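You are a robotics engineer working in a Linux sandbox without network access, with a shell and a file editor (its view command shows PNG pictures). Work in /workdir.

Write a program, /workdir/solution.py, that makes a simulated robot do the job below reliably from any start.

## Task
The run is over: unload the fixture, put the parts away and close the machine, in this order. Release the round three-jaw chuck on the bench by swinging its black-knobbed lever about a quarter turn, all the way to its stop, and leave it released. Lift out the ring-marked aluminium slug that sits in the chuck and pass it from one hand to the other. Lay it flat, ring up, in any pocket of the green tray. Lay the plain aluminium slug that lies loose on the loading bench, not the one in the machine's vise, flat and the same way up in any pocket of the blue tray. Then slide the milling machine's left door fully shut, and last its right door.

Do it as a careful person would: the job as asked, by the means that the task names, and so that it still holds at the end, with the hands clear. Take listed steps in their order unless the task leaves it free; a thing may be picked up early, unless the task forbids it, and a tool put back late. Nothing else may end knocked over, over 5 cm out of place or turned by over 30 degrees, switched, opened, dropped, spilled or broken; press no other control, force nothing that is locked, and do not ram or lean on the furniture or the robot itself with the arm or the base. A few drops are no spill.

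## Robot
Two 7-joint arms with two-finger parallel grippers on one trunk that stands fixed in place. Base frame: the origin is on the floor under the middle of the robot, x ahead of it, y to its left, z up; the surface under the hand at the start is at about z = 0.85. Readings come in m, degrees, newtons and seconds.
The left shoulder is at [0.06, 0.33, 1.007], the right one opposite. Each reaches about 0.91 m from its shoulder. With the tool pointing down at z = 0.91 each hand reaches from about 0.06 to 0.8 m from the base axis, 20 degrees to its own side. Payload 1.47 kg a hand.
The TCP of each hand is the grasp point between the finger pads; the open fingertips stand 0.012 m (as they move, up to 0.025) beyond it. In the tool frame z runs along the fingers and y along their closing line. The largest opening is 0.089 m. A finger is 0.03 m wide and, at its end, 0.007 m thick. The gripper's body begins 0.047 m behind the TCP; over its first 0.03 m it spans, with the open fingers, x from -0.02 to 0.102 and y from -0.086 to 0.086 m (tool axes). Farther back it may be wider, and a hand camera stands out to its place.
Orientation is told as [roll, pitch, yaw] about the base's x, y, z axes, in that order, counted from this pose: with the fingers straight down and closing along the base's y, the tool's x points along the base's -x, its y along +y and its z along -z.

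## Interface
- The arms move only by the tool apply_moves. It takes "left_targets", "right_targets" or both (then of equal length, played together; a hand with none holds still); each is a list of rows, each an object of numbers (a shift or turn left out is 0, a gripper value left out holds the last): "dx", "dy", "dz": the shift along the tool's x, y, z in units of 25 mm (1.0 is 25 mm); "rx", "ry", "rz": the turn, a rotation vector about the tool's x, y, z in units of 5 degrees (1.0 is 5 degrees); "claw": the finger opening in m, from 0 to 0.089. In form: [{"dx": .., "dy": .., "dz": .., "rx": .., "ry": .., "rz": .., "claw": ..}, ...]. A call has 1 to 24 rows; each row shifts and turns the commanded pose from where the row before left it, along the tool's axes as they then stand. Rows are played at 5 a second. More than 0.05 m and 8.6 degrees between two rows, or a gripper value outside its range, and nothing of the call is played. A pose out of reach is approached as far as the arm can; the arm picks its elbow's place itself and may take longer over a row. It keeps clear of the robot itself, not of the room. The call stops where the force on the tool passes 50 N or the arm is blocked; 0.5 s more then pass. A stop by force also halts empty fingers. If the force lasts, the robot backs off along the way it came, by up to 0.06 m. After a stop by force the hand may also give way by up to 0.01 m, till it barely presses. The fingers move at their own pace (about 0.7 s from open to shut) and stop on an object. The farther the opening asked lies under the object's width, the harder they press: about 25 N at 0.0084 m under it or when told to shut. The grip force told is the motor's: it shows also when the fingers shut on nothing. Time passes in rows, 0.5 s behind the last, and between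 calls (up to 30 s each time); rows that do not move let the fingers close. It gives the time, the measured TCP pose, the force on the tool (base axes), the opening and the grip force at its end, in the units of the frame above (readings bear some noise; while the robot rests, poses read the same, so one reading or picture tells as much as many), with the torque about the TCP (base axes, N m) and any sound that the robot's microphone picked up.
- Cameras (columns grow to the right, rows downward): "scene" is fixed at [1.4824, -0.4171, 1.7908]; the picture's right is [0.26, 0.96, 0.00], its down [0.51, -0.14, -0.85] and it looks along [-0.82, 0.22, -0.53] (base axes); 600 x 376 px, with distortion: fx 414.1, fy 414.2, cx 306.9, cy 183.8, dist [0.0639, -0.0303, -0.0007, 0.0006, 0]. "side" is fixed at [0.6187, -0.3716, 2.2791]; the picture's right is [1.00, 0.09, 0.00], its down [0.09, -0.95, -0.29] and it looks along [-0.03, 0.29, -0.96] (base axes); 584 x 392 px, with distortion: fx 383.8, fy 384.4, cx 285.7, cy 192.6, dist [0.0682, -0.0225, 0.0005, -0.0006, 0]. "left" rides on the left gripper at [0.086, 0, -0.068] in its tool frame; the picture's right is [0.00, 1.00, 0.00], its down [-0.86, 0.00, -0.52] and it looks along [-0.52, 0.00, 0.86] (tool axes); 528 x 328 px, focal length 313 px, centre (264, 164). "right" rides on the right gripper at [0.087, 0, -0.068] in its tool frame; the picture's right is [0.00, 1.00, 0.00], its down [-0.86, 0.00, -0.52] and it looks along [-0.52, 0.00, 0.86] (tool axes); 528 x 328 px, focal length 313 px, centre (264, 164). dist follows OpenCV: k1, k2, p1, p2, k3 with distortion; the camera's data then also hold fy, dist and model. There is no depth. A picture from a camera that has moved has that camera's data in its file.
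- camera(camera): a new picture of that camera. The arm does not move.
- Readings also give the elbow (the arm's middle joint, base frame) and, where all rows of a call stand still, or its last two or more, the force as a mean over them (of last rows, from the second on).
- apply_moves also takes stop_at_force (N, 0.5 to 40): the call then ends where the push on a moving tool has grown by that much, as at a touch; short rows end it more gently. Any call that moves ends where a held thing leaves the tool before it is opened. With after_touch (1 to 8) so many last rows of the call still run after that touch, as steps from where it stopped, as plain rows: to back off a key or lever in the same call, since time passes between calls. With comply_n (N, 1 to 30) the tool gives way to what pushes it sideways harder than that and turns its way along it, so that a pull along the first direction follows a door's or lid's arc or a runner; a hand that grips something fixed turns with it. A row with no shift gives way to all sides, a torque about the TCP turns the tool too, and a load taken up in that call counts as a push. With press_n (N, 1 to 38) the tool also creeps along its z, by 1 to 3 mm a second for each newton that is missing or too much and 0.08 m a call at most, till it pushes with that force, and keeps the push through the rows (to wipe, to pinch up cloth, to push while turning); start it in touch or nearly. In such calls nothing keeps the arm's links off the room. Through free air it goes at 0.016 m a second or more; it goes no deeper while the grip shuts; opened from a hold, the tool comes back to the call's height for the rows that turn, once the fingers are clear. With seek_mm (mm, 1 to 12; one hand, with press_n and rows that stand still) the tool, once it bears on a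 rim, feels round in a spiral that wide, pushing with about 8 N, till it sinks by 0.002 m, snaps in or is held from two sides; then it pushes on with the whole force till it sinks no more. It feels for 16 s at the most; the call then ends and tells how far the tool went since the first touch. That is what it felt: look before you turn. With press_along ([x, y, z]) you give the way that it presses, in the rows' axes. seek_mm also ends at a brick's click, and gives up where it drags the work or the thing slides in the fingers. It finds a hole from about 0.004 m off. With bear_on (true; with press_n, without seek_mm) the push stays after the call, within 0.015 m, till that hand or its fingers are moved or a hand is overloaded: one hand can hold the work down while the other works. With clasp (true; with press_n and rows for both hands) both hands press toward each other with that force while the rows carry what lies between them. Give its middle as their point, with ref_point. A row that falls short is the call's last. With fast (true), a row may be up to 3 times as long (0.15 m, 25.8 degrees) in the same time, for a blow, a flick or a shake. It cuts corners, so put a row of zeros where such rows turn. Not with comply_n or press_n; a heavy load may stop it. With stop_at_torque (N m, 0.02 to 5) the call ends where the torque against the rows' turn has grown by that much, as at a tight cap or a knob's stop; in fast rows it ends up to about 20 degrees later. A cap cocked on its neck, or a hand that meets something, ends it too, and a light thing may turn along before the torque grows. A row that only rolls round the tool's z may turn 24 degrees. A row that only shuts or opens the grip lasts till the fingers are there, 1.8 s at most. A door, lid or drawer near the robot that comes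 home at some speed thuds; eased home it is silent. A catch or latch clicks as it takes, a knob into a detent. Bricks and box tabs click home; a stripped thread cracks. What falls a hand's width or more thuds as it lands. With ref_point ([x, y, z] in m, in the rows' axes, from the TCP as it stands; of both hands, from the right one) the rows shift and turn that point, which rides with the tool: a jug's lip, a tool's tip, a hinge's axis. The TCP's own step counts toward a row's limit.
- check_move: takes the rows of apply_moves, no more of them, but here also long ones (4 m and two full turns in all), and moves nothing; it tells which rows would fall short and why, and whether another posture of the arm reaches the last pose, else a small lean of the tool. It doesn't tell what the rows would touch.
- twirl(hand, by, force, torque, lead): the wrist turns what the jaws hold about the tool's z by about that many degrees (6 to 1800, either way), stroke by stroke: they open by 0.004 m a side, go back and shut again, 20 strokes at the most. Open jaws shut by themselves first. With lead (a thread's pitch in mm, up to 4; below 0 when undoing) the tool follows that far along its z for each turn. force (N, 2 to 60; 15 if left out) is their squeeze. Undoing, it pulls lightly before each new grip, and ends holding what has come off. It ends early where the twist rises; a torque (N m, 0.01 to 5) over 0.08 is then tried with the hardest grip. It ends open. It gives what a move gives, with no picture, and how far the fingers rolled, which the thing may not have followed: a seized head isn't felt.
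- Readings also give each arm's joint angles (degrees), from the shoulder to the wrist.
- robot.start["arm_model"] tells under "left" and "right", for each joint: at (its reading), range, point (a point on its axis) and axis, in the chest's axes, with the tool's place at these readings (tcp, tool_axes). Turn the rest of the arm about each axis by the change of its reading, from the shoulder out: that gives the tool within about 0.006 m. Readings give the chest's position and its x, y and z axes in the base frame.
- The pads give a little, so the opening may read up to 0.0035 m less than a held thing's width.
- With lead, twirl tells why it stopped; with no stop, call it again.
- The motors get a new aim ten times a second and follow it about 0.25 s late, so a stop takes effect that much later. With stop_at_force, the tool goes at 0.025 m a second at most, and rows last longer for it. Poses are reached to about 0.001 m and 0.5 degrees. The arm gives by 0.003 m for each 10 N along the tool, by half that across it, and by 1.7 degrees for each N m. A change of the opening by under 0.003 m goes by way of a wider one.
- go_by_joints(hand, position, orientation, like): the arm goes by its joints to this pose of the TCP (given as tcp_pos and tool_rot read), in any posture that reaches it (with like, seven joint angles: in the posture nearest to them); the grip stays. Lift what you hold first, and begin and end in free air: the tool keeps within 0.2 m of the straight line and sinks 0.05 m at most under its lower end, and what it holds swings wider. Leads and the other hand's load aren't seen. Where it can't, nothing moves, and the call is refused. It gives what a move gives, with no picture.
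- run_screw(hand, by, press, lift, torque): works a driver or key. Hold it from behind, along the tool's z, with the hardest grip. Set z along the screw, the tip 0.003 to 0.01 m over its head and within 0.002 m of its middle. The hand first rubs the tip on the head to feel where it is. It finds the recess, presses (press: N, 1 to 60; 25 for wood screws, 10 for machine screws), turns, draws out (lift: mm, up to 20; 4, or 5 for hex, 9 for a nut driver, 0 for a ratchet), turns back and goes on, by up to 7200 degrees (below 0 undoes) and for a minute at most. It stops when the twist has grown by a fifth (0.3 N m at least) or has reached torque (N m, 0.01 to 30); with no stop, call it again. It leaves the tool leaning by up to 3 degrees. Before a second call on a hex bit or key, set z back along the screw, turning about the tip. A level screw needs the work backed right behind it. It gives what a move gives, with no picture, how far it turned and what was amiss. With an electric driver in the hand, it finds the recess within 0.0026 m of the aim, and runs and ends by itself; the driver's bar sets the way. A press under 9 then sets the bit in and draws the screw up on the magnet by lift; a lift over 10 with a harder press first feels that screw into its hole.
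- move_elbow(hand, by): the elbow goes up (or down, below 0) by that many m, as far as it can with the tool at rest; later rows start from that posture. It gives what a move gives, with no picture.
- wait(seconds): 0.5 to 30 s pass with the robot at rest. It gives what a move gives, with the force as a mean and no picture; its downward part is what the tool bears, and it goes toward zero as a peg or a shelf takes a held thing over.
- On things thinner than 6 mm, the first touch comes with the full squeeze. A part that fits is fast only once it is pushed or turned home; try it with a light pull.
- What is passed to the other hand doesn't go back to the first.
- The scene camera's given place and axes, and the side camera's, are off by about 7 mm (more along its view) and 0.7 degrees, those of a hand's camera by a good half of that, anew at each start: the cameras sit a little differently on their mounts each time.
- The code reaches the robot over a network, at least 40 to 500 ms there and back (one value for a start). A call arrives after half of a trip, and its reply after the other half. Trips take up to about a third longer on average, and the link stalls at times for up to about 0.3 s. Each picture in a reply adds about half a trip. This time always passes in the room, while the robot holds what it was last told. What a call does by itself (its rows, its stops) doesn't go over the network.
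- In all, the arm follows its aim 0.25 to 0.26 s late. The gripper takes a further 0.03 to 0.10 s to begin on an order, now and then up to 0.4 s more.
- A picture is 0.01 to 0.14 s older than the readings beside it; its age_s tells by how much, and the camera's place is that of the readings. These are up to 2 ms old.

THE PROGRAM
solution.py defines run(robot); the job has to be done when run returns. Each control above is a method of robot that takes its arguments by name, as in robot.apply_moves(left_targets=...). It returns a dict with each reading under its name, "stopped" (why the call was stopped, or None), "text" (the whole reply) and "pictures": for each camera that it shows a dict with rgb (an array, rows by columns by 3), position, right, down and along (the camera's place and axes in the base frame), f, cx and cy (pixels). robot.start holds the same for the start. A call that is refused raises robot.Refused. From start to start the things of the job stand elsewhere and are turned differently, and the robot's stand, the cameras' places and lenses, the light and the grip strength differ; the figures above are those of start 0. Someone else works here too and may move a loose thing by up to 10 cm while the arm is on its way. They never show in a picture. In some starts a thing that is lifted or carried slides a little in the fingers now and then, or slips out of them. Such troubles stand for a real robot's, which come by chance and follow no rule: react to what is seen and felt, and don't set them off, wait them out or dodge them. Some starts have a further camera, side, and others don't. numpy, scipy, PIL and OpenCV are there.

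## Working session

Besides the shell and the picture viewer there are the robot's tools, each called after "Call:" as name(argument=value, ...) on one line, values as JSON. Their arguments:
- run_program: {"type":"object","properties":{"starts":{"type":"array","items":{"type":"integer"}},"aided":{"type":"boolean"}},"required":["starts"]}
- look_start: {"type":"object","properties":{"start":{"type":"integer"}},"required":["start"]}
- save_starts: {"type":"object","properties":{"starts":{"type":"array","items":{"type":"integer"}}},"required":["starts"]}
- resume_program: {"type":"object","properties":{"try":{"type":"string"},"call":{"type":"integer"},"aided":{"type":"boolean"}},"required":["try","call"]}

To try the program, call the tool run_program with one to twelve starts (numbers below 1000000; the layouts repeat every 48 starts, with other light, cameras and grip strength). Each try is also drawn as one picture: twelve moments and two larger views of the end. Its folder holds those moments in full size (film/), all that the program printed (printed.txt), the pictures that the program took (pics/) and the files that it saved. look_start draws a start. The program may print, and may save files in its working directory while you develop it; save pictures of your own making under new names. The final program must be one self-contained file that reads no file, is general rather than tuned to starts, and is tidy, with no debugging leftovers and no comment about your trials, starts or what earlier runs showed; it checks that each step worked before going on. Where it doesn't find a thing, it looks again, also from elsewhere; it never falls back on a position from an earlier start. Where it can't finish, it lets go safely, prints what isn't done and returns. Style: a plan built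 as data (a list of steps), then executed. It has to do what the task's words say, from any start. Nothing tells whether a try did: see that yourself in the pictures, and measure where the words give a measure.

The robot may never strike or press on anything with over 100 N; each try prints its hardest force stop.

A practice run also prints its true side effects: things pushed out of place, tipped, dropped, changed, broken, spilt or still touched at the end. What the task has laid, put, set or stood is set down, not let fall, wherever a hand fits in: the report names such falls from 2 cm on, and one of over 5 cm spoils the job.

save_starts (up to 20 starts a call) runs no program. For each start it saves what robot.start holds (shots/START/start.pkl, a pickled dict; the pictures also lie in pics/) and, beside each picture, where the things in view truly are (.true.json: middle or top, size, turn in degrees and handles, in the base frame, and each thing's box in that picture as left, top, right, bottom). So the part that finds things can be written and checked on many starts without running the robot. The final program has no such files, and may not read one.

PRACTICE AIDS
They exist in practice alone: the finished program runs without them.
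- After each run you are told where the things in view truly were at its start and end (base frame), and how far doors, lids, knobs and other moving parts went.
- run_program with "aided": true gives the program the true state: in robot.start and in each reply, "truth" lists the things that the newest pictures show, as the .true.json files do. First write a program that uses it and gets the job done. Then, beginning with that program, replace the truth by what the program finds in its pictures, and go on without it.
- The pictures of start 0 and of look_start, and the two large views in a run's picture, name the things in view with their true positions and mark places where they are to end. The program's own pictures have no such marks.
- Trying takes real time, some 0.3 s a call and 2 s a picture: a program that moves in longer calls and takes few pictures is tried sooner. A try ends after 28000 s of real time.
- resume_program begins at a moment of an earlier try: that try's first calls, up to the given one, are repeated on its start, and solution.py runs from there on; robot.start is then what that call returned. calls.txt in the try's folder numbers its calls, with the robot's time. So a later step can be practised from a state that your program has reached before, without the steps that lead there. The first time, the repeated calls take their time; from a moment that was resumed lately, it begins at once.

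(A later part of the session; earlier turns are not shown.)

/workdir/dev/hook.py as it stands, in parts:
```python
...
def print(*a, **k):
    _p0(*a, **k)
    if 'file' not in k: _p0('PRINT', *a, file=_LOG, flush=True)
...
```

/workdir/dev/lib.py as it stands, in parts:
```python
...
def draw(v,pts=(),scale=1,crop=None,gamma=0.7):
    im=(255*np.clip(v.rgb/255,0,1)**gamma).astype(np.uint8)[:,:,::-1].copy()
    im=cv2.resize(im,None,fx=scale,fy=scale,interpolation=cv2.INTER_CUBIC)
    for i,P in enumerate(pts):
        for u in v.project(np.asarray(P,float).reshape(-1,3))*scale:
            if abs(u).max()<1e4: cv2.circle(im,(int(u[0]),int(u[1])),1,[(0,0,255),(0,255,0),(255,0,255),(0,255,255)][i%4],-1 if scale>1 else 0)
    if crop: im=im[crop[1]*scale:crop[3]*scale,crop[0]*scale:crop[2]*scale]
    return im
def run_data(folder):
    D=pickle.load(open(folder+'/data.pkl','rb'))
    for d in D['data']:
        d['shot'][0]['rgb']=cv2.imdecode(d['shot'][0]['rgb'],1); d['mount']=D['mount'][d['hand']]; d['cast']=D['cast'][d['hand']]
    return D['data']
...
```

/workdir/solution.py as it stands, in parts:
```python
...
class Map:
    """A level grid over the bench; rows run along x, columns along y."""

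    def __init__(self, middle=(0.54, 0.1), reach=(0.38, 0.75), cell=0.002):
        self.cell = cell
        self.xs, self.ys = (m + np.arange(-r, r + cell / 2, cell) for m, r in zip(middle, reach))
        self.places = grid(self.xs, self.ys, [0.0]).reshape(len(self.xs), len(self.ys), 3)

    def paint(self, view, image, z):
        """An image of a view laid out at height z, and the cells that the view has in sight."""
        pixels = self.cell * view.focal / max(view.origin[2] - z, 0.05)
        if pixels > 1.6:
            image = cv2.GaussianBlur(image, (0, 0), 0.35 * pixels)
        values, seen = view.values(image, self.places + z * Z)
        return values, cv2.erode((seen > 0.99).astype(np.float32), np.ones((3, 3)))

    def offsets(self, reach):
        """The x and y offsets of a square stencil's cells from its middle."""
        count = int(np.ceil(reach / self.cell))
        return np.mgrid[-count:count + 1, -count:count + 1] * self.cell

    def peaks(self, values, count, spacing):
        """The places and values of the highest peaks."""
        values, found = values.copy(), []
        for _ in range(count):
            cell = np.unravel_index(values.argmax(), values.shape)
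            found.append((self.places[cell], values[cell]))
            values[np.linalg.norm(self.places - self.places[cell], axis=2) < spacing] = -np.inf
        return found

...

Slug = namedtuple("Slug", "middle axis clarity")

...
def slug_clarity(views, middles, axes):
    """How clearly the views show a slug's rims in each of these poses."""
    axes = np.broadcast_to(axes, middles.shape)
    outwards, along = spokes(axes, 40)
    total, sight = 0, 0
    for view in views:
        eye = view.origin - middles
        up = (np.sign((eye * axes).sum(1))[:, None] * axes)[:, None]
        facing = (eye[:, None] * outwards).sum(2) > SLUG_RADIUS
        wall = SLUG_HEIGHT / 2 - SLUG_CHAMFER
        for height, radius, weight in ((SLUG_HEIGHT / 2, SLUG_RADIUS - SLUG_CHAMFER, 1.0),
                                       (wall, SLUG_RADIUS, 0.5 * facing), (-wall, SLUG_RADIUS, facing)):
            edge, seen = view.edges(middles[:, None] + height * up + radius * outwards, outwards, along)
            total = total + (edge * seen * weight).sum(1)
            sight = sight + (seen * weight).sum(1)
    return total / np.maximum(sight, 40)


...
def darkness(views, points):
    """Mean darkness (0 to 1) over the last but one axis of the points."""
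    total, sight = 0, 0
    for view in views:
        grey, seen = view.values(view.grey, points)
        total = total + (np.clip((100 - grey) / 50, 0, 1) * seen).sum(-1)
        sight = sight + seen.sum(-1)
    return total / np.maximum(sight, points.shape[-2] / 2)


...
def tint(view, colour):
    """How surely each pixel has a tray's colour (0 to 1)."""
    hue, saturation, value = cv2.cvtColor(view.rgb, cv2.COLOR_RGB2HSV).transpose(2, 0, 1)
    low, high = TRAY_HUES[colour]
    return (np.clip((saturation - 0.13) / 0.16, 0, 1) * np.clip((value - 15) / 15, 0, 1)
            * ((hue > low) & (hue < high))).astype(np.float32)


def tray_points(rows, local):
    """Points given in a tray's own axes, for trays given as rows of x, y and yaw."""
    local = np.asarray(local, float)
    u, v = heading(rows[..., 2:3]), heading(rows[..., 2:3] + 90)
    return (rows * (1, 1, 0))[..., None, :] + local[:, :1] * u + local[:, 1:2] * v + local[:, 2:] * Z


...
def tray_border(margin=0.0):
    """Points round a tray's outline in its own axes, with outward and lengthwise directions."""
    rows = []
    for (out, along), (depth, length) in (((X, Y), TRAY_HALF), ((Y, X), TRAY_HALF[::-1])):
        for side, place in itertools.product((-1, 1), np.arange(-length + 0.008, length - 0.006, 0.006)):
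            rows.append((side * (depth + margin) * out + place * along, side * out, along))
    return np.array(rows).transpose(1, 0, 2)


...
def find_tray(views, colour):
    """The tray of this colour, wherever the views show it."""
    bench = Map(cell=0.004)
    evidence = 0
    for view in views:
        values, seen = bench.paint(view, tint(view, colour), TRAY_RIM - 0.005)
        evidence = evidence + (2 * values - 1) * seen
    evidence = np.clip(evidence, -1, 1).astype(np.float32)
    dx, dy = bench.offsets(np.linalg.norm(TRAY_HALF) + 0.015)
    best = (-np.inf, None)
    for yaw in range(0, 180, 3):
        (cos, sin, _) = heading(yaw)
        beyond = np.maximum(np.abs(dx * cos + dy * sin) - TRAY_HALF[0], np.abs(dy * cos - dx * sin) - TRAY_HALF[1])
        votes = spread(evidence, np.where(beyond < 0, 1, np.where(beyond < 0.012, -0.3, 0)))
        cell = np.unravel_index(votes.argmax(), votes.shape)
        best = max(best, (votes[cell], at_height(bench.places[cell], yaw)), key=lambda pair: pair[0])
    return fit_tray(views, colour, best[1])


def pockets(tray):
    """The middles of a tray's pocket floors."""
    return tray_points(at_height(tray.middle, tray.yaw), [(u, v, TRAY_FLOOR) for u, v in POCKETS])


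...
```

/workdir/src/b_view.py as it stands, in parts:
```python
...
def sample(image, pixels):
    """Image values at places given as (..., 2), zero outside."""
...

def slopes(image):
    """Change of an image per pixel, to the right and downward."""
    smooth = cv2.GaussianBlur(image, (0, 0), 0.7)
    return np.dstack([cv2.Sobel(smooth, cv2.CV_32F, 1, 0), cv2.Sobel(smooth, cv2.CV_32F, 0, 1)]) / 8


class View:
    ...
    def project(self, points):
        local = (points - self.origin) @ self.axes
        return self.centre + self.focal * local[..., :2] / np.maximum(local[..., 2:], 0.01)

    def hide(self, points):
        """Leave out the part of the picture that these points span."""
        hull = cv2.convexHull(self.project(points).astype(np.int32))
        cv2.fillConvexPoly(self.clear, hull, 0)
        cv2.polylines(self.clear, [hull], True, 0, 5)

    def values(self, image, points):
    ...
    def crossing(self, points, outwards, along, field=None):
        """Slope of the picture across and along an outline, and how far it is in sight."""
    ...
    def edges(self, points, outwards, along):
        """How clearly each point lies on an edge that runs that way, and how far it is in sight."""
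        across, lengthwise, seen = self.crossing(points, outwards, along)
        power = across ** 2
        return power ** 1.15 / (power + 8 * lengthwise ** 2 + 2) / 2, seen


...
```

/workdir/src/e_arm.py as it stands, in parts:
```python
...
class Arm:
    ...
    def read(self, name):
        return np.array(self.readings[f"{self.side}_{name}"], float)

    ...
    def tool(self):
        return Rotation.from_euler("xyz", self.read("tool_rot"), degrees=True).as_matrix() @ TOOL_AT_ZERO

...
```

View /workdir/v/a.png

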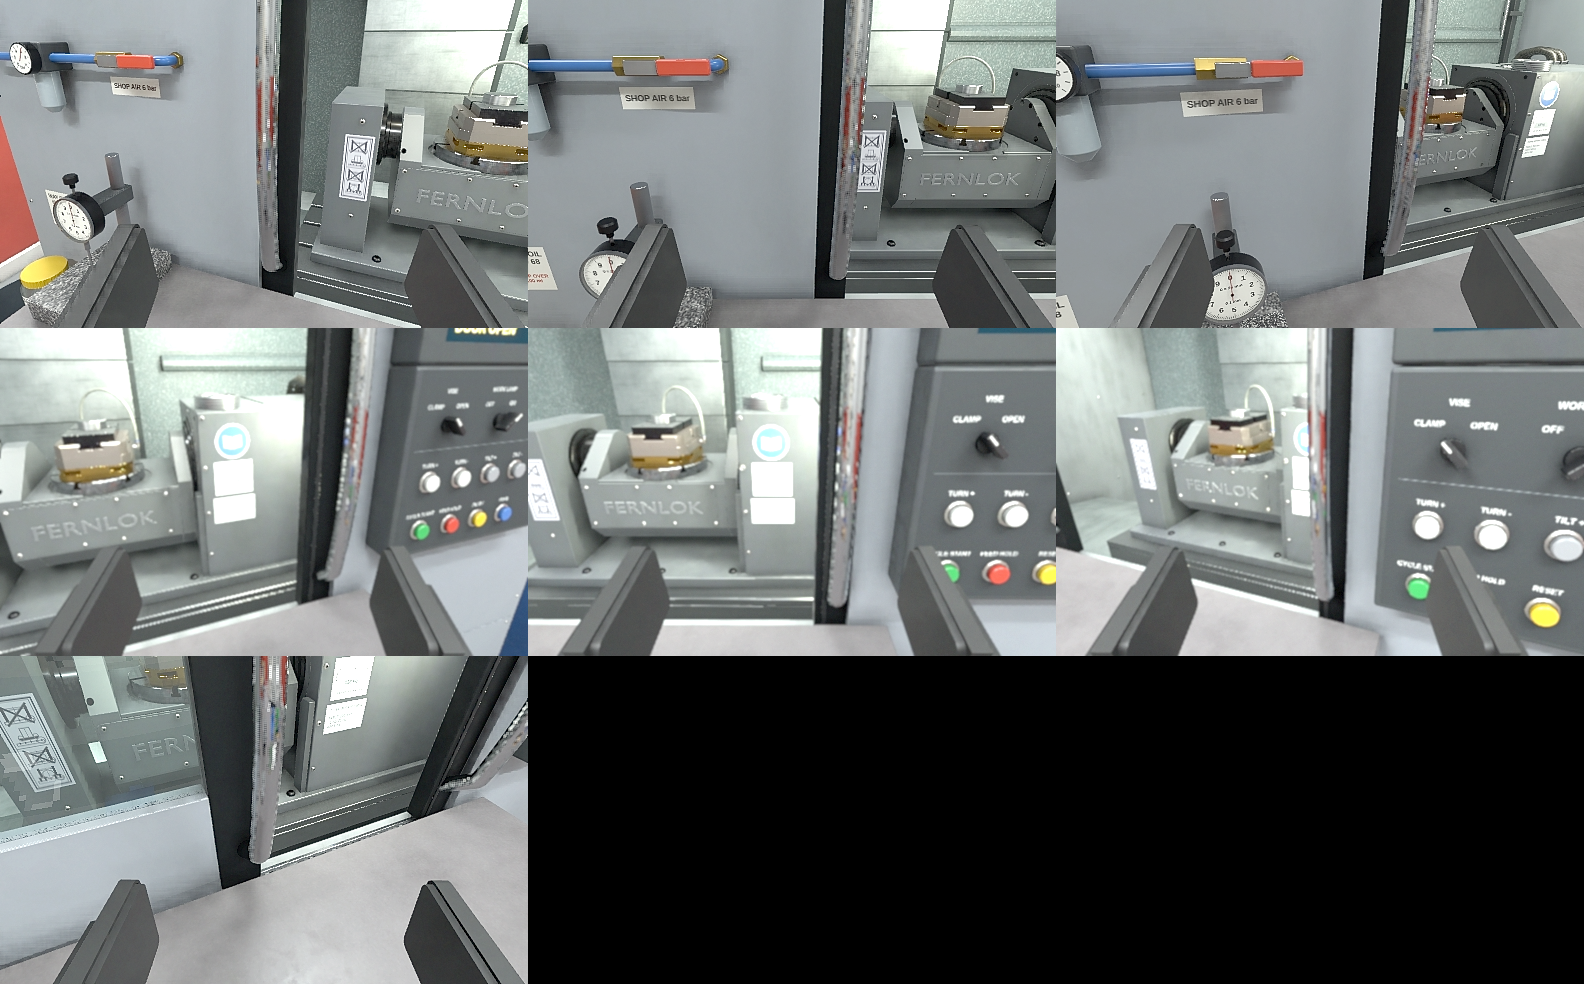

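```bash
cd /workdir && cp -r src src_old && cat > src/a_head.py <<'E'
"""Unload the chuck, put both slugs into their trays and shut the mill's doors.

All places come from the two hand cameras. Lengths are in metres, angles in
degrees, forces in newtons; places are in the base frame unless said otherwise.
"""
import itertools
from collections import namedtuple

import cv2
import numpy as np
from scipy.spatial.transform import Rotation

# Sizes of the things; heights are above the floor.
BENCH = 0.85
SLUG_RADIUS, SLUG_HEIGHT, SLUG_CHAMFER, RING_RADIUS = 0.029, 0.030, 0.0015, 0.014
TRAY_HALF = np.array([0.113, 0.0765])
TRAY_FLOOR, TRAY_RIM = BENCH + 0.005, BENCH + 0.018
POCKETS = [(u, v) for u in (-0.074, 0.0, 0.074) for v in (-0.0373, 0.0373)]
TRAY_HUES = {"green": (110, 160), "blue": (198, 228)}
CHUCK_PLATE_RADIUS, CHUCK_PLATE = 0.0625, BENCH + 0.053
KNOB_RADIUS, KNOB_MIDDLE = 0.011, BENCH + 0.053
HANDLE_RADIUS, HANDLE_GRIP, SHUT_HANDLE_GAP = 0.014, BENCH + 0.26, 0.061

CAMERA_PLACE, CAMERA_TILT = np.array([0.0865, 0.0, -0.068]), 31  # in the tool frame

X, Y, Z = np.eye(3)


class Setback(Exception):
    """A step cannot be done."""


class Mishap(Exception):
    """Something went wrong that a new attempt at the step may put right."""


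# --------------------------------------------------------------------------- geometry

def turn(axis, degrees):
    """Rotation matrix about a unit axis."""
    return Rotation.from_rotvec(np.radians(degrees) * np.asarray(axis)).as_matrix()


def unit(vectors):
    return vectors / np.linalg.norm(vectors, axis=-1, keepdims=True)


def heading(degrees):
    """Level unit vectors at these azimuths."""
    angle = np.radians(degrees)
    return np.stack([np.cos(angle), np.sin(angle), 0 * angle], -1)


def azimuth(vector):
    return np.degrees(np.arctan2(vector[1], vector[0]))


def wrap(degrees, period=360):
    return (degrees + period / 2) % period - period / 2


def at_height(point, z):
    return np.array([point[0], point[1], z])


def apart(a, b):
    """Level distance between points."""
    return np.linalg.norm((a - b)[..., :2], axis=-1)


def aim(towards, tilt=0):
    """Tool axes with the camera on the side of an azimuth and the fingers tilted from
    straight down towards it."""
    return turn(Z, towards) @ turn(Y, -tilt) @ turn(X, 180)


def spokes(axes, count):
    """Outward and lengthwise directions round circles with these axes."""
    first = unit(np.cross(axes, [0.48, 0.36, 0.001]))
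    first, second = first[..., None, :], np.cross(axes, first)[..., None, :]
    angles = np.linspace(0, 2 * np.pi, count, endpoint=False)[:, None]
    return (np.cos(angles) * first + np.sin(angles) * second,
            np.cos(angles) * second - np.sin(angles) * first)


def grid(*axes):
    """All combinations of the values along each axis, one a row."""
    return np.stack(np.meshgrid(*axes, indexing="ij"), -1).reshape(-1, len(axes))


def around(middle, reach, step):
    """A grid of rows about the middle row."""
    return middle + grid(*[np.arange(-r, r + s / 2, s) for r, s in zip(reach, step)])


def best_fit(score, middle, reach, step):
    """The row of numbers with the highest score: on a grid first, then ever finer."""
    rows = around(np.asarray(middle, float), reach, step)
    step = np.where(np.asarray(reach) > 0, step, 0.0)
    moves = np.unique(grid(*[(-s, 0, s) for s in step]), axis=0)
    for scale in (0.5, 0.5, 0.5, 0.25, 0.25, 0.25, 0.12, 0.12, 0):
        values = np.concatenate([score(rows[i:i + 2000]) for i in range(0, len(rows), 2000)])
        best = rows[values.argmax()]
        rows = best + scale * moves
    return best, values.max()
E
python - <<'E'
import re
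s=open('/workdir/src/b_view.py').read()
s=s.replace('''    def hide(self, points):
        """Leave out the part of the picture that these points span."""
        hull = cv2.convexHull(self.project(points).astype(np.int32))
        cv2.fillConvexPoly(self.clear, hull, 0)
        cv2.polylines(self.clear, [hull], True, 0, 5)
''','''    def spanned(self, points):
        """The part of the picture that these points span, as a mask."""
        hull = cv2.convexHull(self.project(points).astype(np.int32))
        return cv2.polylines(cv2.fillConvexPoly(np.zeros(self.grey.shape, np.uint8), hull, 1), [hull], True, 1, 5)

    def hide(self, points):
        """Leave out the part of the picture that these points span."""
        self.clear[self.spanned(points) > 0] = 0

    def erase(self, points):
        """Paint over the part that these points span with the colours round it."""
        rgb = np.clip(self.rgb, 0, 255).astype(np.uint8)
        self.rgb = cv2.inpaint(rgb, self.spanned(points), 5, cv2.INPAINT_TELEA).astype(np.float32)
''')
s=s.replace('''def slopes(image):''','''def uncoloured(rgb):
    """Where an image is neither dark nor coloured, like the bench and bare metal."""
    grey = rgb.mean(2)
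    return (grey > 55) & (np.ptp(rgb, axis=2) < 0.3 * grey)


def slopes(image):''')
open('/workdir/src/b_view.py','w').write(s)
E
cat > src/c_find.py <<'E'


# --------------------------------------------------------------------------- the bench

def spread(values, stencil):
    return cv2.filter2D(values, -1, stencil.astype(np.float32), borderType=cv2.BORDER_CONSTANT)


class Map:
    """A level grid over the bench; rows run along x, columns along y."""

    def __init__(self, middle=(0.54, 0.1), reach=(0.38, 0.75), cell=0.002):
        self.cell = cell
        xs, ys = (m + np.arange(-r, r + cell / 2, cell) for m, r in zip(middle, reach))
        self.places = grid(xs, ys, [0.0]).reshape(len(xs), len(ys), 3)

    def paint(self, view, image, z):
        """An image of a view laid out at height z, and the cells that the view has in sight."""
        pixels = self.cell * view.focal / max(view.origin[2] - z, 0.05)
        if pixels > 1.6:
            image = cv2.GaussianBlur(image, (0, 0), 0.35 * pixels)
        values, seen = view.values(image, self.places + z * Z)
        return values, cv2.erode((seen > 0.99).astype(np.float32), np.ones((3, 3)))

    def offsets(self, reach):
        """The x and y offsets of a square stencil's cells from its middle."""
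        count = int(np.ceil(reach / self.cell))
        return np.mgrid[-count:count + 1, -count:count + 1] * self.cell

    def peaks(self, values, count, spacing):
        """The places and values of the highest peaks."""
        values, found = values.copy(), []
        for _ in range(count):
            cell = np.unravel_index(values.argmax(), values.shape)
            found.append((self.places[cell], values[cell]))
            values[apart(self.places, self.places[cell]) < spacing] = -np.inf
        return found

    def discs(self, views, z, radius):
        """For each cell, how well the views show a level disc of bare metal about it (1 at best)."""
        dx, dy = self.offsets(radius + 2 * self.cell)
        band = np.maximum(1 - np.abs(np.hypot(dx, dy) - radius) / self.cell, 0)
        band /= band.sum()
        inside = np.hypot(dx, dy) < 0.8 * radius
        double = 2 * np.arctan2(dy, dx)
        votes, sight = 0, 0
        for view in views:
            rgb, seen = self.paint(view, view.rgb, z)
            gy, gx = slopes(rgb.mean(2)).transpose(2, 0, 1)
            weight = seen / (gx ** 2 + gy ** 2 + 9)
            rim = (spread((gx ** 2 - gy ** 2) * weight, band * np.cos(double))
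                   + spread(2 * gx * gy * weight, band * np.sin(double)))
            votes = votes + rim * spread(np.float32(uncoloured(rgb)), inside / inside.sum())
            sight = sight + spread(seen, band)
        return votes / np.maximum(sight, 0.8)


class Room(Map):
    """Where the bench is bare, by the latest view that shows each place."""

    def __init__(self):
        super().__init__()
        self.bare = np.zeros(self.places.shape[:2], np.uint8)
        self.extent = np.float32(self.bare)

    def update(self, view):
        rgb, seen = self.paint(view, view.rgb, BENCH + 0.01)
        smooth = np.linalg.norm(slopes(rgb.mean(2)), axis=2) < 8
        self.bare[seen > 0] = cv2.medianBlur(np.uint8(smooth & uncoloured(rgb)), 3)[seen > 0]
        self.extent = cv2.distanceTransform(self.bare, cv2.DIST_L2, 5) * self.cell

    def lack(self, points, need):
        """By how much the bare bench round each point falls short of this radius."""
        cells = (points - self.places[0, 0])[..., 1::-1] / self.cell + 0.5
        return np.maximum(need - sample(self.extent, cells), 0)


# --------------------------------------------------------------------------- slugs

Slug = namedtuple("Slug", "middle axis clarity")


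def slug_outline(middle, axis, margin=0.002):
    """Points round both rims of a slug."""
    rim = (SLUG_RADIUS + margin) * spokes(axis, 20)[0]
    return middle + np.vstack([rim + side * (SLUG_HEIGHT / 2 + margin) * axis for side in (-1, 1)])


def slug_clarity(views, middles, axes):
    """How clearly the views show a slug's rims in each of these poses."""
    axes = np.broadcast_to(axes, middles.shape)
    outwards, along = spokes(axes, 40)
    total, sight = 0, 0
    for view in views:
        eye = view.origin - middles
        up = (np.sign((eye * axes).sum(1))[:, None] * axes)[:, None]
        facing = (eye[:, None] * outwards).sum(2) > SLUG_RADIUS
        wall = SLUG_HEIGHT / 2 - SLUG_CHAMFER
        for height, radius, weight in ((SLUG_HEIGHT / 2, SLUG_RADIUS - SLUG_CHAMFER, 1.0),
                                       (wall, SLUG_RADIUS, 0.5 * facing), (-wall, SLUG_RADIUS, facing)):
            edge, seen = view.edges(middles[:, None] + height * up + radius * outwards, outwards, along)
            total = total + (edge * seen * weight).sum(1)
            sight = sight + (seen * weight).sum(1)
    return total / np.maximum(sight, 40)


def fit_slug(views, middle, axis, lean=0.0):
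    """The slug near a pose that best follows the views' edges; its axis may lean by so many degrees."""
    sight = unit(middle - views[-1].origin)
    shifts, leans = np.vstack([spokes(sight, 4)[0][:2], sight]), spokes(axis, 4)[0][:2]

    def poses(rows):
        axes = unit(axis + np.tan(np.radians(rows[:, 3:])) @ leans)
        return middle + rows[:, :3] @ shifts + (axis - axes) * SLUG_HEIGHT / 2, axes

    reach, step = (0.001, 0.001, 0.003) if lean else (0.004, 0.004, 0.009), (0.001, 0.001, 0.003, 6, 6)
    row, clarity = best_fit(lambda rows: slug_clarity(views, *poses(rows)), np.zeros(5), (*reach, lean, lean), step)
    return Slug(*(values[0] for values in poses(row[None])), clarity)


def find_slug(views, area, wanted):
    """The clearest slug in an area whose place is wanted; it may lie flat, raised or leaning."""
    slugs = [fit_slug(views, at_height(place, top - SLUG_HEIGHT / 2), Z)
             for top in (BENCH + SLUG_HEIGHT + 0.003, BENCH + 0.055, CHUCK_PLATE + SLUG_HEIGHT)
             for place, _ in area.peaks(area.discs(views, top, SLUG_RADIUS - 0.001) * wanted(area.places), 3, 0.02)]
    flat = max(slugs, key=lambda slug: slug.clarity)
    leaning = fit_slug(views, flat.middle, Z, 30)
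    return leaning if leaning.axis[2] < np.cos(np.radians(6)) and leaning.clarity > 1.05 * flat.clarity else flat


def fit_held_slug(view, offset, swivel):
    """The slug between a hand's fingers: its middle in the tool frame, how far it has
    swivelled about the closing line, and how clearly it shows."""
    def poses(rows):
        angles = np.radians(rows[:, 3:])
        return rows[:, :3] @ view.tool.T + view.tcp, (np.cos(angles) * Z + np.sin(angles) * X) @ view.tool.T

    row, clarity = best_fit(lambda rows: slug_clarity([view], *poses(rows)), np.append(offset, swivel),
                            (0.009, 0, 0.012, 20), (0.001, 0.001, 0.001, 4))
    return row[:3], row[3], clarity


def ring_clarity(view, slug):
    """How clearly a view shows a ring on the face that the slug's axis points out of (1 at best)."""
    outwards, along = spokes(slug.axis, 32)
    face = slug.middle + slug.axis * SLUG_HEIGHT / 2
    shifts = around(np.zeros(2), (0.005, 0.005), (0.0005, 0.0005)) @ outwards[[0, 8]]
    scores = []
    for radius in RING_RADIUS + np.arange(-0.0015, 0.002, 0.0005):
        across, lengthwise, seen = view.crossing(face + shifts[:, None] + radius * outwards, outwards, along)
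        scores.append(((across ** 2 - lengthwise ** 2) / (across ** 2 + lengthwise ** 2 + 2) * seen).mean(1))
    return np.max(scores)


# --------------------------------------------------------------------------- chuck

Chuck = namedtuple("Chuck", "middle jaw clarity")


def darkness(views, points):
    """Mean darkness (0 to 1) over the last but one axis of the points."""
    total, sight = 0, 0
    for view in views:
        grey, seen = view.values(view.grey, points)
        total = total + (np.clip((100 - grey) / 50, 0, 1) * seen).sum(-1)
        sight = sight + seen.sum(-1)
    return total / np.maximum(sight, points.shape[-2] / 2)


def find_chuck(views):
    """The chuck, known by a dark foot under the rims of its plate and of the slug."""
    bench = Map()
    rims = (bench.discs(views, CHUCK_PLATE, CHUCK_PLATE_RADIUS)
            + bench.discs(views, CHUCK_PLATE + SLUG_HEIGHT, SLUG_RADIUS - SLUG_CHAMFER))
    foot = 0.074 * heading(np.arange(0, 360, 10)) + (BENCH + 0.015) * Z
    place, clarity = max(((place, (votes + darkness(views, place + foot)) / 3)
                          for place, votes in bench.peaks(rims, 6, 0.03)), key=lambda pair: pair[1])
    middle, _ = best_fit(lambda rows: slug_clarity(views, rows, Z), at_height(place, CHUCK_PLATE + SLUG_HEIGHT / 2),
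                         (0.004, 0.004, 0), (0.001, 0.001, 1))
    return Chuck(middle, find_jaw(views, middle), clarity)


def find_jaw(views, middle):
    """The azimuth of one of the chuck's three jaws."""
    angles = np.arange(0, 120)
    bars = heading(angles[:, None, None] + np.array([0, 120, 240])[:, None]) * np.linspace(0.04, 0.058, 6)[:, None]
    dark = darkness(views, at_height(middle, CHUCK_PLATE + 0.012) + bars.reshape(len(angles), -1, 3))
    return np.degrees(np.angle((dark - dark.mean()) @ np.exp(3j * np.radians(angles)))) / 3


def find_knob(view, chuck):
    """The middle of the lever's knob, and how much darker it is than what surrounds it."""
    places = around(at_height(chuck.middle, KNOB_MIDDLE), (0.16, 0.16, 0), (0.002, 0.002, 1))
    places = places[np.abs(apart(places, chuck.middle) - 0.13) < 0.03]
    outwards, _ = spokes(unit(places - view.origin), 16)
    inner, outer = (darkness([view], places[:, None] + share * KNOB_RADIUS * outwards) for share in (0.8, 1.7))
    contrast = (inner - outer) * view.values(view.grey, places)[1]
    core = (contrast >= 0.85 * contrast.max()) & (apart(places, places[contrast.argmax()]) < KNOB_RADIUS)
    return places[core].mean(0), contrast.max()


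# --------------------------------------------------------------------------- trays

Tray = namedtuple("Tray", "middle yaw clarity")


def tint(view, colour):
    """How surely each pixel has a tray's colour (0 to 1)."""
    hue, saturation, value = cv2.cvtColor(view.rgb, cv2.COLOR_RGB2HSV).transpose(2, 0, 1)
    low, high = TRAY_HUES[colour]
    return (np.clip((saturation - 0.13) / 0.16, 0, 1) * np.clip((value - 15) / 15, 0, 1)
            * ((hue > low) & (hue < high))).astype(np.float32)


def tray_points(rows, local):
    """Points given in a tray's own axes, for trays given as rows of x, y and yaw."""
    local = np.asarray(local, float)
    u, v = heading(rows[..., 2:3]), heading(rows[..., 2:3] + 90)
    return (rows * (1, 1, 0))[..., None, :] + local[:, :1] * u + local[:, 1:2] * v + local[:, 2:] * Z


def tray_border(margin=0.0):
    """Points round a tray's outline in its own axes, with outward and lengthwise directions."""
    rows = []
    for (out, along), (depth, length) in (((X, Y), TRAY_HALF), ((Y, X), TRAY_HALF[::-1])):
        for side, place in itertools.product((-1, 1), np.arange(-length + 0.008, length - 0.006, 0.006)):
            rows.append((side * (depth + margin) * out + place * along, side * out, along))
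    return np.array(rows).transpose(1, 0, 2)


def fit_tray(views, colour, middle, yaw):
    """The tray near a pose whose outline best follows the colour's edge. Its clarity is the
    share of its inside or of its surround that has the colour it should in the last view."""
    tints = [tint(view, colour) for view in views]
    fields = [slopes(image) for image in tints]
    border, outwards, along = tray_border()

    def score(rows):
        points = tray_points(rows, border)
        out, run = (tray_points(rows * (0, 0, 1), local) for local in (outwards, along))
        total = 0
        for view, field in zip(views, fields):
            facing = ((view.origin - points) * out).sum(-1, keepdims=True) > 0
            across, _, seen = view.crossing(points + np.where(facing, BENCH + 0.001, TRAY_RIM - 0.001) * Z,
                                            out, run, field)
            total = total + (np.maximum(-across, 0) * seen).sum(1)
        return total

    row, _ = best_fit(score, at_height(middle, yaw), (0.006, 0.006, 4), (0.001, 0.001, 1))
    inside = grid(*[np.linspace(0.005 - half, half - 0.005, 25) for half in TRAY_HALF], [TRAY_RIM])
    shares = []
    for local, wanted in ((inside, 1), (tray_border(0.02)[0] + TRAY_RIM * Z, 0)):
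        value, seen = views[-1].values(tints[-1], tray_points(row, local))
        shares.append((np.abs(value - wanted) < 0.5) @ seen / max(seen.sum(), 0.1 * len(local)))
    return Tray(row * (1, 1, 0), row[2], min(shares))


def find_tray(views, colour):
    """The tray of this colour, wherever the views show it."""
    bench = Map(cell=0.004)
    evidence = 0
    for view in views:
        values, seen = bench.paint(view, tint(view, colour), TRAY_RIM - 0.005)
        evidence = evidence + (2 * values - 1) * seen
    evidence = np.clip(evidence, -1, 1).astype(np.float32)
    dx, dy = bench.offsets(np.linalg.norm(TRAY_HALF) + 0.015)
    options = []
    for yaw in range(0, 180, 3):
        cos, sin, _ = heading(yaw)
        beyond = np.maximum(np.abs(dx * cos + dy * sin) - TRAY_HALF[0], np.abs(dy * cos - dx * sin) - TRAY_HALF[1])
        votes = spread(evidence, np.where(beyond < 0, 1, np.where(beyond < 0.012, -0.3, 0)))
        options.append((*bench.peaks(votes, 1, 0)[0], yaw))
    middle, _, yaw = max(options, key=lambda option: option[1])
    return fit_tray(views, colour, middle, yaw)


def pockets(tray):
    """The middles of a tray's pocket floors."""
    return tray_points(at_height(tray.middle, tray.yaw), [(u, v, TRAY_FLOOR) for u, v in POCKETS])
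E
cat > dev/t6.py <<'E'
# general slug finder on stored pictures
from dev.lib import *
import time
for f in sys.argv[1:]:
    D=run_data(f)
    for i,d in enumerate(D):
        if d['holding'] or not any(k in d['tag'] for k in ('locate','lay<','stow','search')) or 'pick' in d['tag']: continue
        v=V(d); T=[d['known'][n] for n in (RING,PLAIN)]
        under=v.origin+v.axes[:,2]*(0.88-v.origin[2])/v.axes[2,2]
        t=min(T,key=lambda t:apart(np.array(t['centre']),under)); c=np.array(t['centre'])
        t0=time.time(); area=Map(under[:2],(0.25,0.25))
        s=find_slug([v],area,lambda p:True*np.ones(p.shape[:2])); dt=time.time()-t0
        o=find_slug([v],area,lambda p:(apart(p,np.array(T[0]['centre']))>0.04)&(apart(p,np.array(T[1]['centre']))>0.04))
        print(f[5:],i,t['name'][:4],'h%.2f'%(v.origin[2]-.85),'z',c[2],'tilt',t['tilt'],'| err',(s.middle-c)*1000,'lean %.0f cl %.2f ring %.2f | false %.2f'%(np.degrees(np.arccos(s.axis[2])),s.clarity,ring_clarity(v,s),o.clarity),'%.1fs'%dt)
E
python -m dev.t6 runs/012_start{3,4,6,8}
```

```text
012_start3 8 ring h0.21 z 0.917 tilt 0 | err [-154.99   57.49  -53.37] lean 0 cl 1.07 ring 0.10 | false 0.64 0.6s
012_start3 13 ring h0.19 z 0.865 tilt 0 | err [-0.02 -0.81 -1.56] lean 0 cl 1.23 ring 0.91 | false 0.41 0.5s
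012_start3 15 ring h0.19 z 0.865 tilt 0 | err [-0.3  -0.83 -0.83] lean 0 cl 1.24 ring 0.93 | false 0.41 0.5s
012_start3 20 ring h0.19 z 0.876 tilt 13 | err [-2.61 -1.   -0.99] lean 19 cl 1.30 ring 0.84 | false 0.44 0.5s
012_start3 21 roun h0.19 z 0.865 tilt 0 | err [-0.7  -0.13 -0.42] lean 0 cl 1.08 ring 0.23 | false 0.23 0.5s
012_start3 24 roun h0.19 z 0.865 tilt 0 | err [-192.9   -57.42   33.75] lean 0 cl 0.75 ring 0.40 | false 0.75 0.5s
012_start3 25 roun h0.35 z 0.865 tilt 0 | err [  9.54   7.4  -15.46] lean 18 cl 0.82 ring 0.04 | false 0.47 0.5s
012_start4 8 ring h0.21 z 0.917 tilt 0 | err [-1.67 -0.07 -2.14] lean 0 cl 0.86 ring 0.92 | false 0.53 0.5s
012_start4 13 ring h0.19 z 0.865 tilt 0 | err [ 0.14  0.02 -1.46] lean 0 cl 1.22 ring 0.98 | false 0.37 0.5s
012_start4 15 ring h0.20 z 0.865 tilt 0 | err [-0.51 -0.22 -0.32] lean 0 cl 1.21 ring 0.97 | false 0.37 0.5s
012_start4 20 ring h0.20 z 0.87 tilt 0 | err [-0.01 -0.43  0.42] lean 0 cl 1.25 ring 0.96 | false 0.61 0.6s
012_start4 21 roun h0.19 z 0.865 tilt 0 | err [-0.41 -0.41 -0.82] lean 0 cl 1.00 ring 0.15 | false 0.27 0.5s
012_start4 26 roun h0.19 z 0.877 tilt 14 | err [-3.18  0.45 -1.61] lean 19 cl 1.55 ring 0.13 | false 0.73 0.5s
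012_start6 8 ring h0.22 z 0.917 tilt 0 | err [-0.99 -0.18 -2.11] lean 0 cl 0.86 ring 0.97 | false 0.67 0.5s
012_start6 13 ring h0.19 z 0.865 tilt 0 | err [-0.18  0.   -0.67] lean 0 cl 1.20 ring 0.96 | false 0.36 0.6s
012_start6 18 ring h0.19 z 0.87 tilt 0 | err [1.27 0.42 0.88] lean 0 cl 1.10 ring 0.81 | false 0.57 0.6s
012_start6 19 roun h0.20 z 0.865 tilt 0 | err [-0.5  -0.57 -0.29] lean 0 cl 1.03 ring 0.16 | false 0.70 0.5s
012_start6 21 roun h0.20 z 0.865 tilt 0 | err [-89.   -67.46  37.7 ] lean 0 cl 0.71 ring 0.27 | false 0.71 0.5s
012_start6 22 roun h0.20 z 0.865 tilt 0 | err [-0.08 -0.29 -0.08] lean 0 cl 1.00 ring 0.16 | false 0.70 0.6s
012_start6 27 roun h0.20 z 0.876 tilt 14 | err [-0.16 -0.13  1.  ] lean 19 cl 1.00 ring 0.16 | false 0.57 0.5s
012_start8 8 ring h0.21 z 0.917 tilt 0 | err [-0.33 -0.28 -1.83] lean 0 cl 0.78 ring 0.97 | false 0.60 0.5s
012_start8 11 ring h0.19 z 0.865 tilt 0 | err [-127.55 -244.95   -3.1 ] lean 26 cl 0.39 ring 0.45 | false 0.39 0.6s
012_start8 12 ring h0.19 z 0.865 tilt 0 | err [-0.3  -0.36 -0.64] lean 0 cl 1.01 ring 0.84 | false 0.74 0.5s
012_start8 13 ring h0.19 z 0.865 tilt 0 | err [-3.94 -0.55 -8.73] lean 10 cl 1.05 ring 0.65 | false 0.76 0.6s
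012_start8 14 ring h0.19 z 0.865 tilt 0 | err [-5.33 -0.98 -8.1 ] lean 13 cl 1.03 ring 0.64 | false 0.74 0.6s
012_start8 15 ring h0.19 z 0.865 tilt 0 | err [-5.39 -1.06 -8.47] lean 13 cl 1.03 ring 0.64 | false 0.76 0.5s
012_start8 16 ring h0.19 z 0.865 tilt 0 | err [-5.45 -1.04 -8.47] lean 13 cl 1.02 ring 0.64 | false 0.75 0.6s
```

```bash
cd /workdir && cat > dev/t7.py <<'E'
from dev.lib import *
def crop(v,s,scale=2,h=95):
    u=v.project(s.middle).astype(int); 
    im=draw(v,[slug_outline(s.middle,s.axis,0)],scale); im=cv2.copyMakeBorder(im,*[h*scale]*4,0)
    u=np.clip(u,0,[528,328])
    return im[u[1]*scale:(u[1]+2*h)*scale,u[0]*scale:(u[0]+2*h)*scale]
if __name__=='__main__':
  ims=[]
  for f,i,false in (('3',24,1),('4',26,1),('6',19,1),('8',13,1),('3',20,0),('4',26,0),('6',27,0),('8',14,0)):
    d=run_data('runs/012_start'+f)[i]; v=V(d); T=[d['known'][n] for n in (RING,PLAIN)]
    under=v.origin+v.axes[:,2]*(0.88-v.origin[2])/v.axes[2,2]; area=Map(under[:2],(0.25,0.25))
    s=find_slug([v],area,(lambda p:(apart(p,np.array(T[0]['centre']))>0.04)&(apart(p,np.array(T[1]['centre']))>0.04)) if false else lambda p:np.ones(p.shape[:2]))
    print(s); ims.append(crop(v,s))
  cv2.imwrite('v/a.png',np.vstack([np.hstack(ims[:4]),np.hstack(ims[4:])]))
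E
python -m dev.t7
```

```text
Slug(middle=array([0.26, 0.25, 0.9 ]), axis=array([0., 0., 1.]), clarity=np.float64(0.7461508113356118))
Slug(middle=array([0.26, 0.27, 0.9 ]), axis=array([0., 0., 1.]), clarity=np.float64(0.728817277949559))
Slug(middle=array([0.24, 0.29, 0.9 ]), axis=array([0., 0., 1.]), clarity=np.float64(0.6966287916429638))
Slug(middle=array([0.77, 0.15, 0.92]), axis=array([0., 0., 1.]), clarity=np.float64(0.7612246459503198))
Slug(middle=array([ 0.35, -0.32,  0.88]), axis=array([ 0.33, -0.04,  0.94]), clarity=np.float64(1.3005603681669209))
Slug(middle=array([0.34, 0.25, 0.88]), axis=array([ 0.27, -0.18,  0.95]), clarity=np.float64(1.5549122775246154))
Slug(middle=array([0.39, 0.09, 0.88]), axis=array([ 0.25, -0.19,  0.95]), clarity=np.float64(1.0047697764308434))
Slug(middle=array([0.75, 0.04, 0.86]), axis=array([0.22, 0.02, 0.97]), clarity=np.float64(1.0260653661128543))
```

View /workdir/v/a.png

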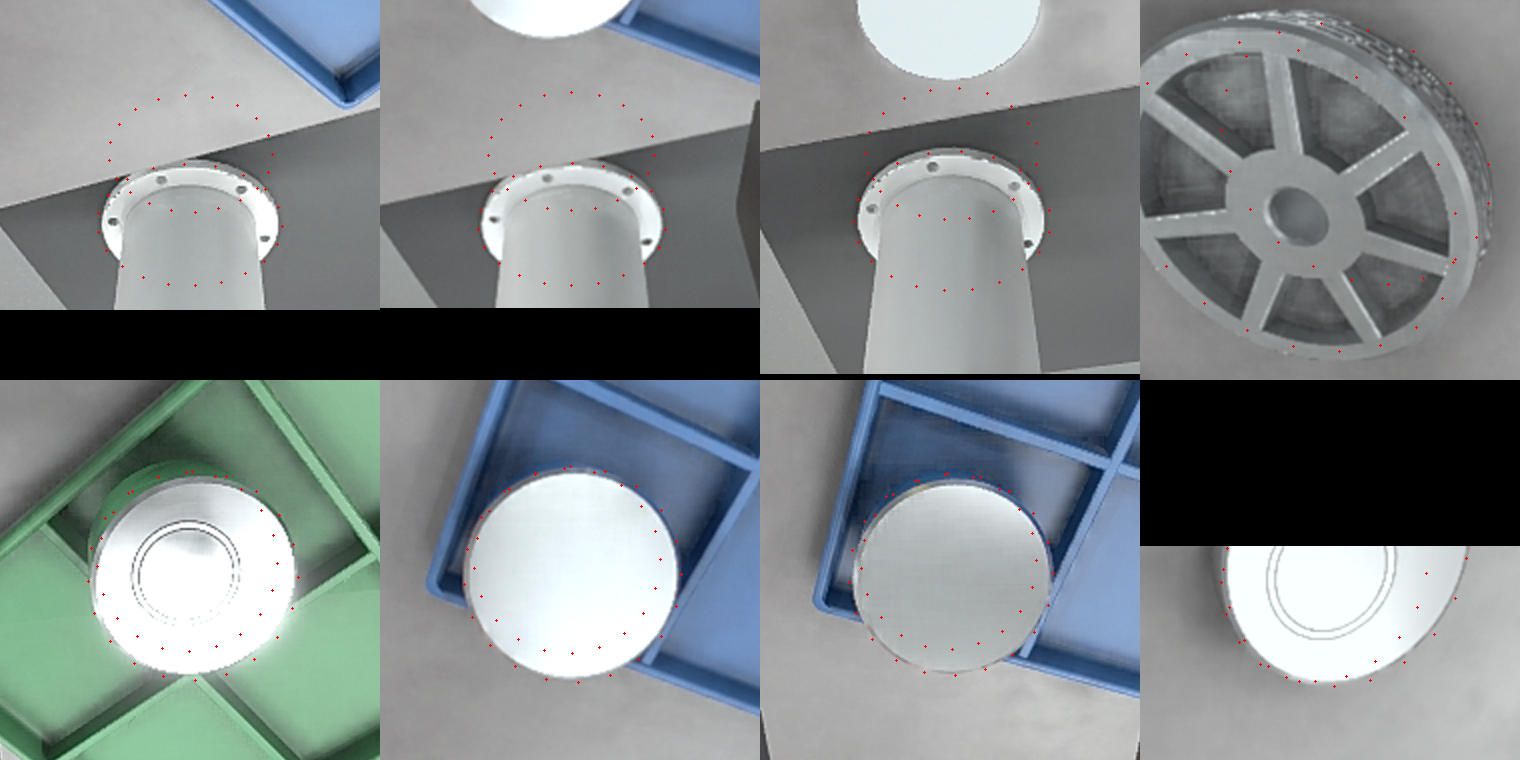

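```bash
cd /workdir && python - <<'E'
s=open('src/c_find.py').read()
old=s[s.index('def slug_clarity'):s.index('def fit_slug')]
new='''def slug_clarity(views, middles, axes):
    """How clearly the views show a slug's rims in each of these poses: the rim of the face
    towards the camera, and the two ends of the wall where that is in sight."""
    axes = np.broadcast_to(axes, middles.shape)
    outwards, along = spokes(axes, 40)
    total, sight = 0, 0
    for view in views:
        eye = view.origin - middles
        up = (np.sign((eye * axes).sum(1))[:, None] * axes)[:, None]
        facing = ((eye[:, None] * outwards).sum(2) - SLUG_RADIUS) / np.linalg.norm(eye, axis=1, keepdims=True)
        facing, wall = np.clip(facing / 0.15, 0, 1), SLUG_HEIGHT / 2 - SLUG_CHAMFER
        edge, seen = view.edges(middles[:, None] + SLUG_HEIGHT / 2 * up + (SLUG_RADIUS - SLUG_CHAMFER) * outwards,
                                outwards, along)
        total, sight = total + (edge * seen).sum(1), sight + seen.sum(1)
        for height, weight in ((wall, 0.5), (-wall, 1.0)):
            edge, seen = view.edges(middles[:, None] + height * up + SLUG_RADIUS * outwards, outwards, along)
            total = total + weight * ((edge - 0.3) * seen * facing).sum(1)
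    return total / np.maximum(sight, 32)


'''
s=s.replace(old,new)
s=s.replace('''    row, clarity = best_fit(lambda rows: slug_clarity(views, *poses(rows)), np.zeros(5), (*reach, lean, lean), step)
''','''    row, clarity = best_fit(score, np.zeros(5), (*reach, lean, lean), step)
''')
s=s.replace('''    reach, step = (0.001, 0.001, 0.003) if lean''','''    def score(rows):
        middles, axes = poses(rows)
        lowest = middles[:, 2] - SLUG_HEIGHT / 2 * np.abs(axes[:, 2]) - SLUG_RADIUS * np.hypot(*axes[:, :2].T)
        return slug_clarity(views, middles, axes) - 50 * np.maximum(BENCH - 0.001 - lowest, 0)

    reach, step = (0.001, 0.001, 0.003) if lean''')
open('src/c_find.py','w').write(s)
E
python -m dev.t6 runs/012_start{3,4,6,8} | cut -c5-
```

```text
start3 8 ring h0.21 z 0.917 tilt 0 | err [-154.44   57.35  -52.92] lean 0 cl 1.59 ring 0.10 | false 0.87 0.8s
start3 13 ring h0.19 z 0.865 tilt 0 | err [ 0.15 -0.74 -1.21] lean 0 cl 1.73 ring 0.92 | false 0.49 0.7s
start3 15 ring h0.19 z 0.865 tilt 0 | err [-0.3  -0.83 -0.83] lean 0 cl 1.75 ring 0.93 | false 0.48 0.6s
start3 20 ring h0.19 z 0.876 tilt 13 | err [-0.64 -0.08  0.13] lean 14 cl 1.61 ring 0.79 | false 0.47 0.7s
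start3 21 roun h0.19 z 0.865 tilt 0 | err [-0.7  -0.14 -0.42] lean 0 cl 1.52 ring 0.23 | false 0.44 0.6s
start3 24 roun h0.19 z 0.865 tilt 0 | err [-192.92  -57.42   33.72] lean 0 cl 1.05 ring 0.40 | false 1.05 0.7s
start3 25 roun h0.35 z 0.865 tilt 0 | err [-1.69 -0.17  5.25] lean 0 cl 0.92 ring 0.05 | false 0.39 0.8s
start4 8 ring h0.21 z 0.917 tilt 0 | err [-1.47 -0.08 -1.84] lean 0 cl 1.13 ring 0.93 | false 0.59 0.7s
start4 13 ring h0.19 z 0.865 tilt 0 | err [ 0.44  0.13 -0.78] lean 0 cl 1.74 ring 0.98 | false 0.42 0.7s
start4 15 ring h0.20 z 0.865 tilt 0 | err [-0.51 -0.22 -0.33] lean 0 cl 1.72 ring 0.97 | false 0.45 0.7s
start4 20 ring h0.20 z 0.87 tilt 0 | err [-0.08 -0.34  0.44] lean 0 cl 1.77 ring 0.96 | false 0.78 0.7s
start4 21 roun h0.19 z 0.865 tilt 0 | err [-0.4  -0.4  -0.79] lean 0 cl 1.36 ring 0.15 | false 0.17 0.7s
start4 26 roun h0.19 z 0.877 tilt 14 | err [-1.88  0.02 -0.43] lean 15 cl 1.60 ring 0.13 | false 1.00 0.7s
start6 8 ring h0.22 z 0.917 tilt 0 | err [-0.95 -0.16 -1.71] lean 0 cl 1.14 ring 0.97 | false 0.51 0.7s
start6 13 ring h0.19 z 0.865 tilt 0 | err [-0.18  0.   -0.67] lean 0 cl 1.70 ring 0.96 | false 0.40 0.7s
start6 18 ring h0.19 z 0.87 tilt 0 | err [1.27 0.41 0.88] lean 0 cl 1.55 ring 0.80 | false 0.58 0.7s
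start6 19 roun h0.20 z 0.865 tilt 0 | err [-0.5  -0.57 -0.29] lean 0 cl 1.43 ring 0.16 | false 0.83 0.6s
start6 21 roun h0.20 z 0.865 tilt 0 | err [-89.   -67.46  37.7 ] lean 0 cl 1.01 ring 0.27 | false 1.01 0.6s
start6 22 roun h0.20 z 0.865 tilt 0 | err [-0.15 -0.19 -0.06] lean 0 cl 1.41 ring 0.16 | false 0.98 0.6s
start6 27 roun h0.20 z 0.876 tilt 14 | err [-0.37  0.34 -0.52] lean 14 cl 1.14 ring 0.15 | false 0.65 0.6s
start8 8 ring h0.21 z 0.917 tilt 0 | err [-0.33 -0.28 -1.83] lean 0 cl 1.03 ring 0.97 | false 0.56 0.7s
start8 11 ring h0.19 z 0.865 tilt 0 | err [-103.34 -229.9    28.17] lean 0 cl 0.36 ring 0.27 | false 0.36 0.7s
start8 12 ring h0.19 z 0.865 tilt 0 | err [-0.3  -0.36 -0.64] lean 0 cl 1.41 ring 0.84 | false 0.98 0.7s
start8 13 ring h0.19 z 0.865 tilt 0 | err [  8.15 112.3   55.89] lean 0 cl 1.02 ring 0.42 | false 1.02 0.6s
start8 14 ring h0.19 z 0.865 tilt 0 | err [  7.66 111.85  56.51] lean 0 cl 1.00 ring 0.43 | false 1.00 0.6s
start8 15 ring h0.19 z 0.865 tilt 0 | err [  7.66 111.85  56.51] lean 0 cl 1.01 ring 0.43 | false 1.01 0.6s
start8 16 ring h0.19 z 0.865 tilt 0 | err [  7.6  111.76  56.9 ] lean 0 cl 1.00 ring 0.41 | false 1.00 0.7s
```

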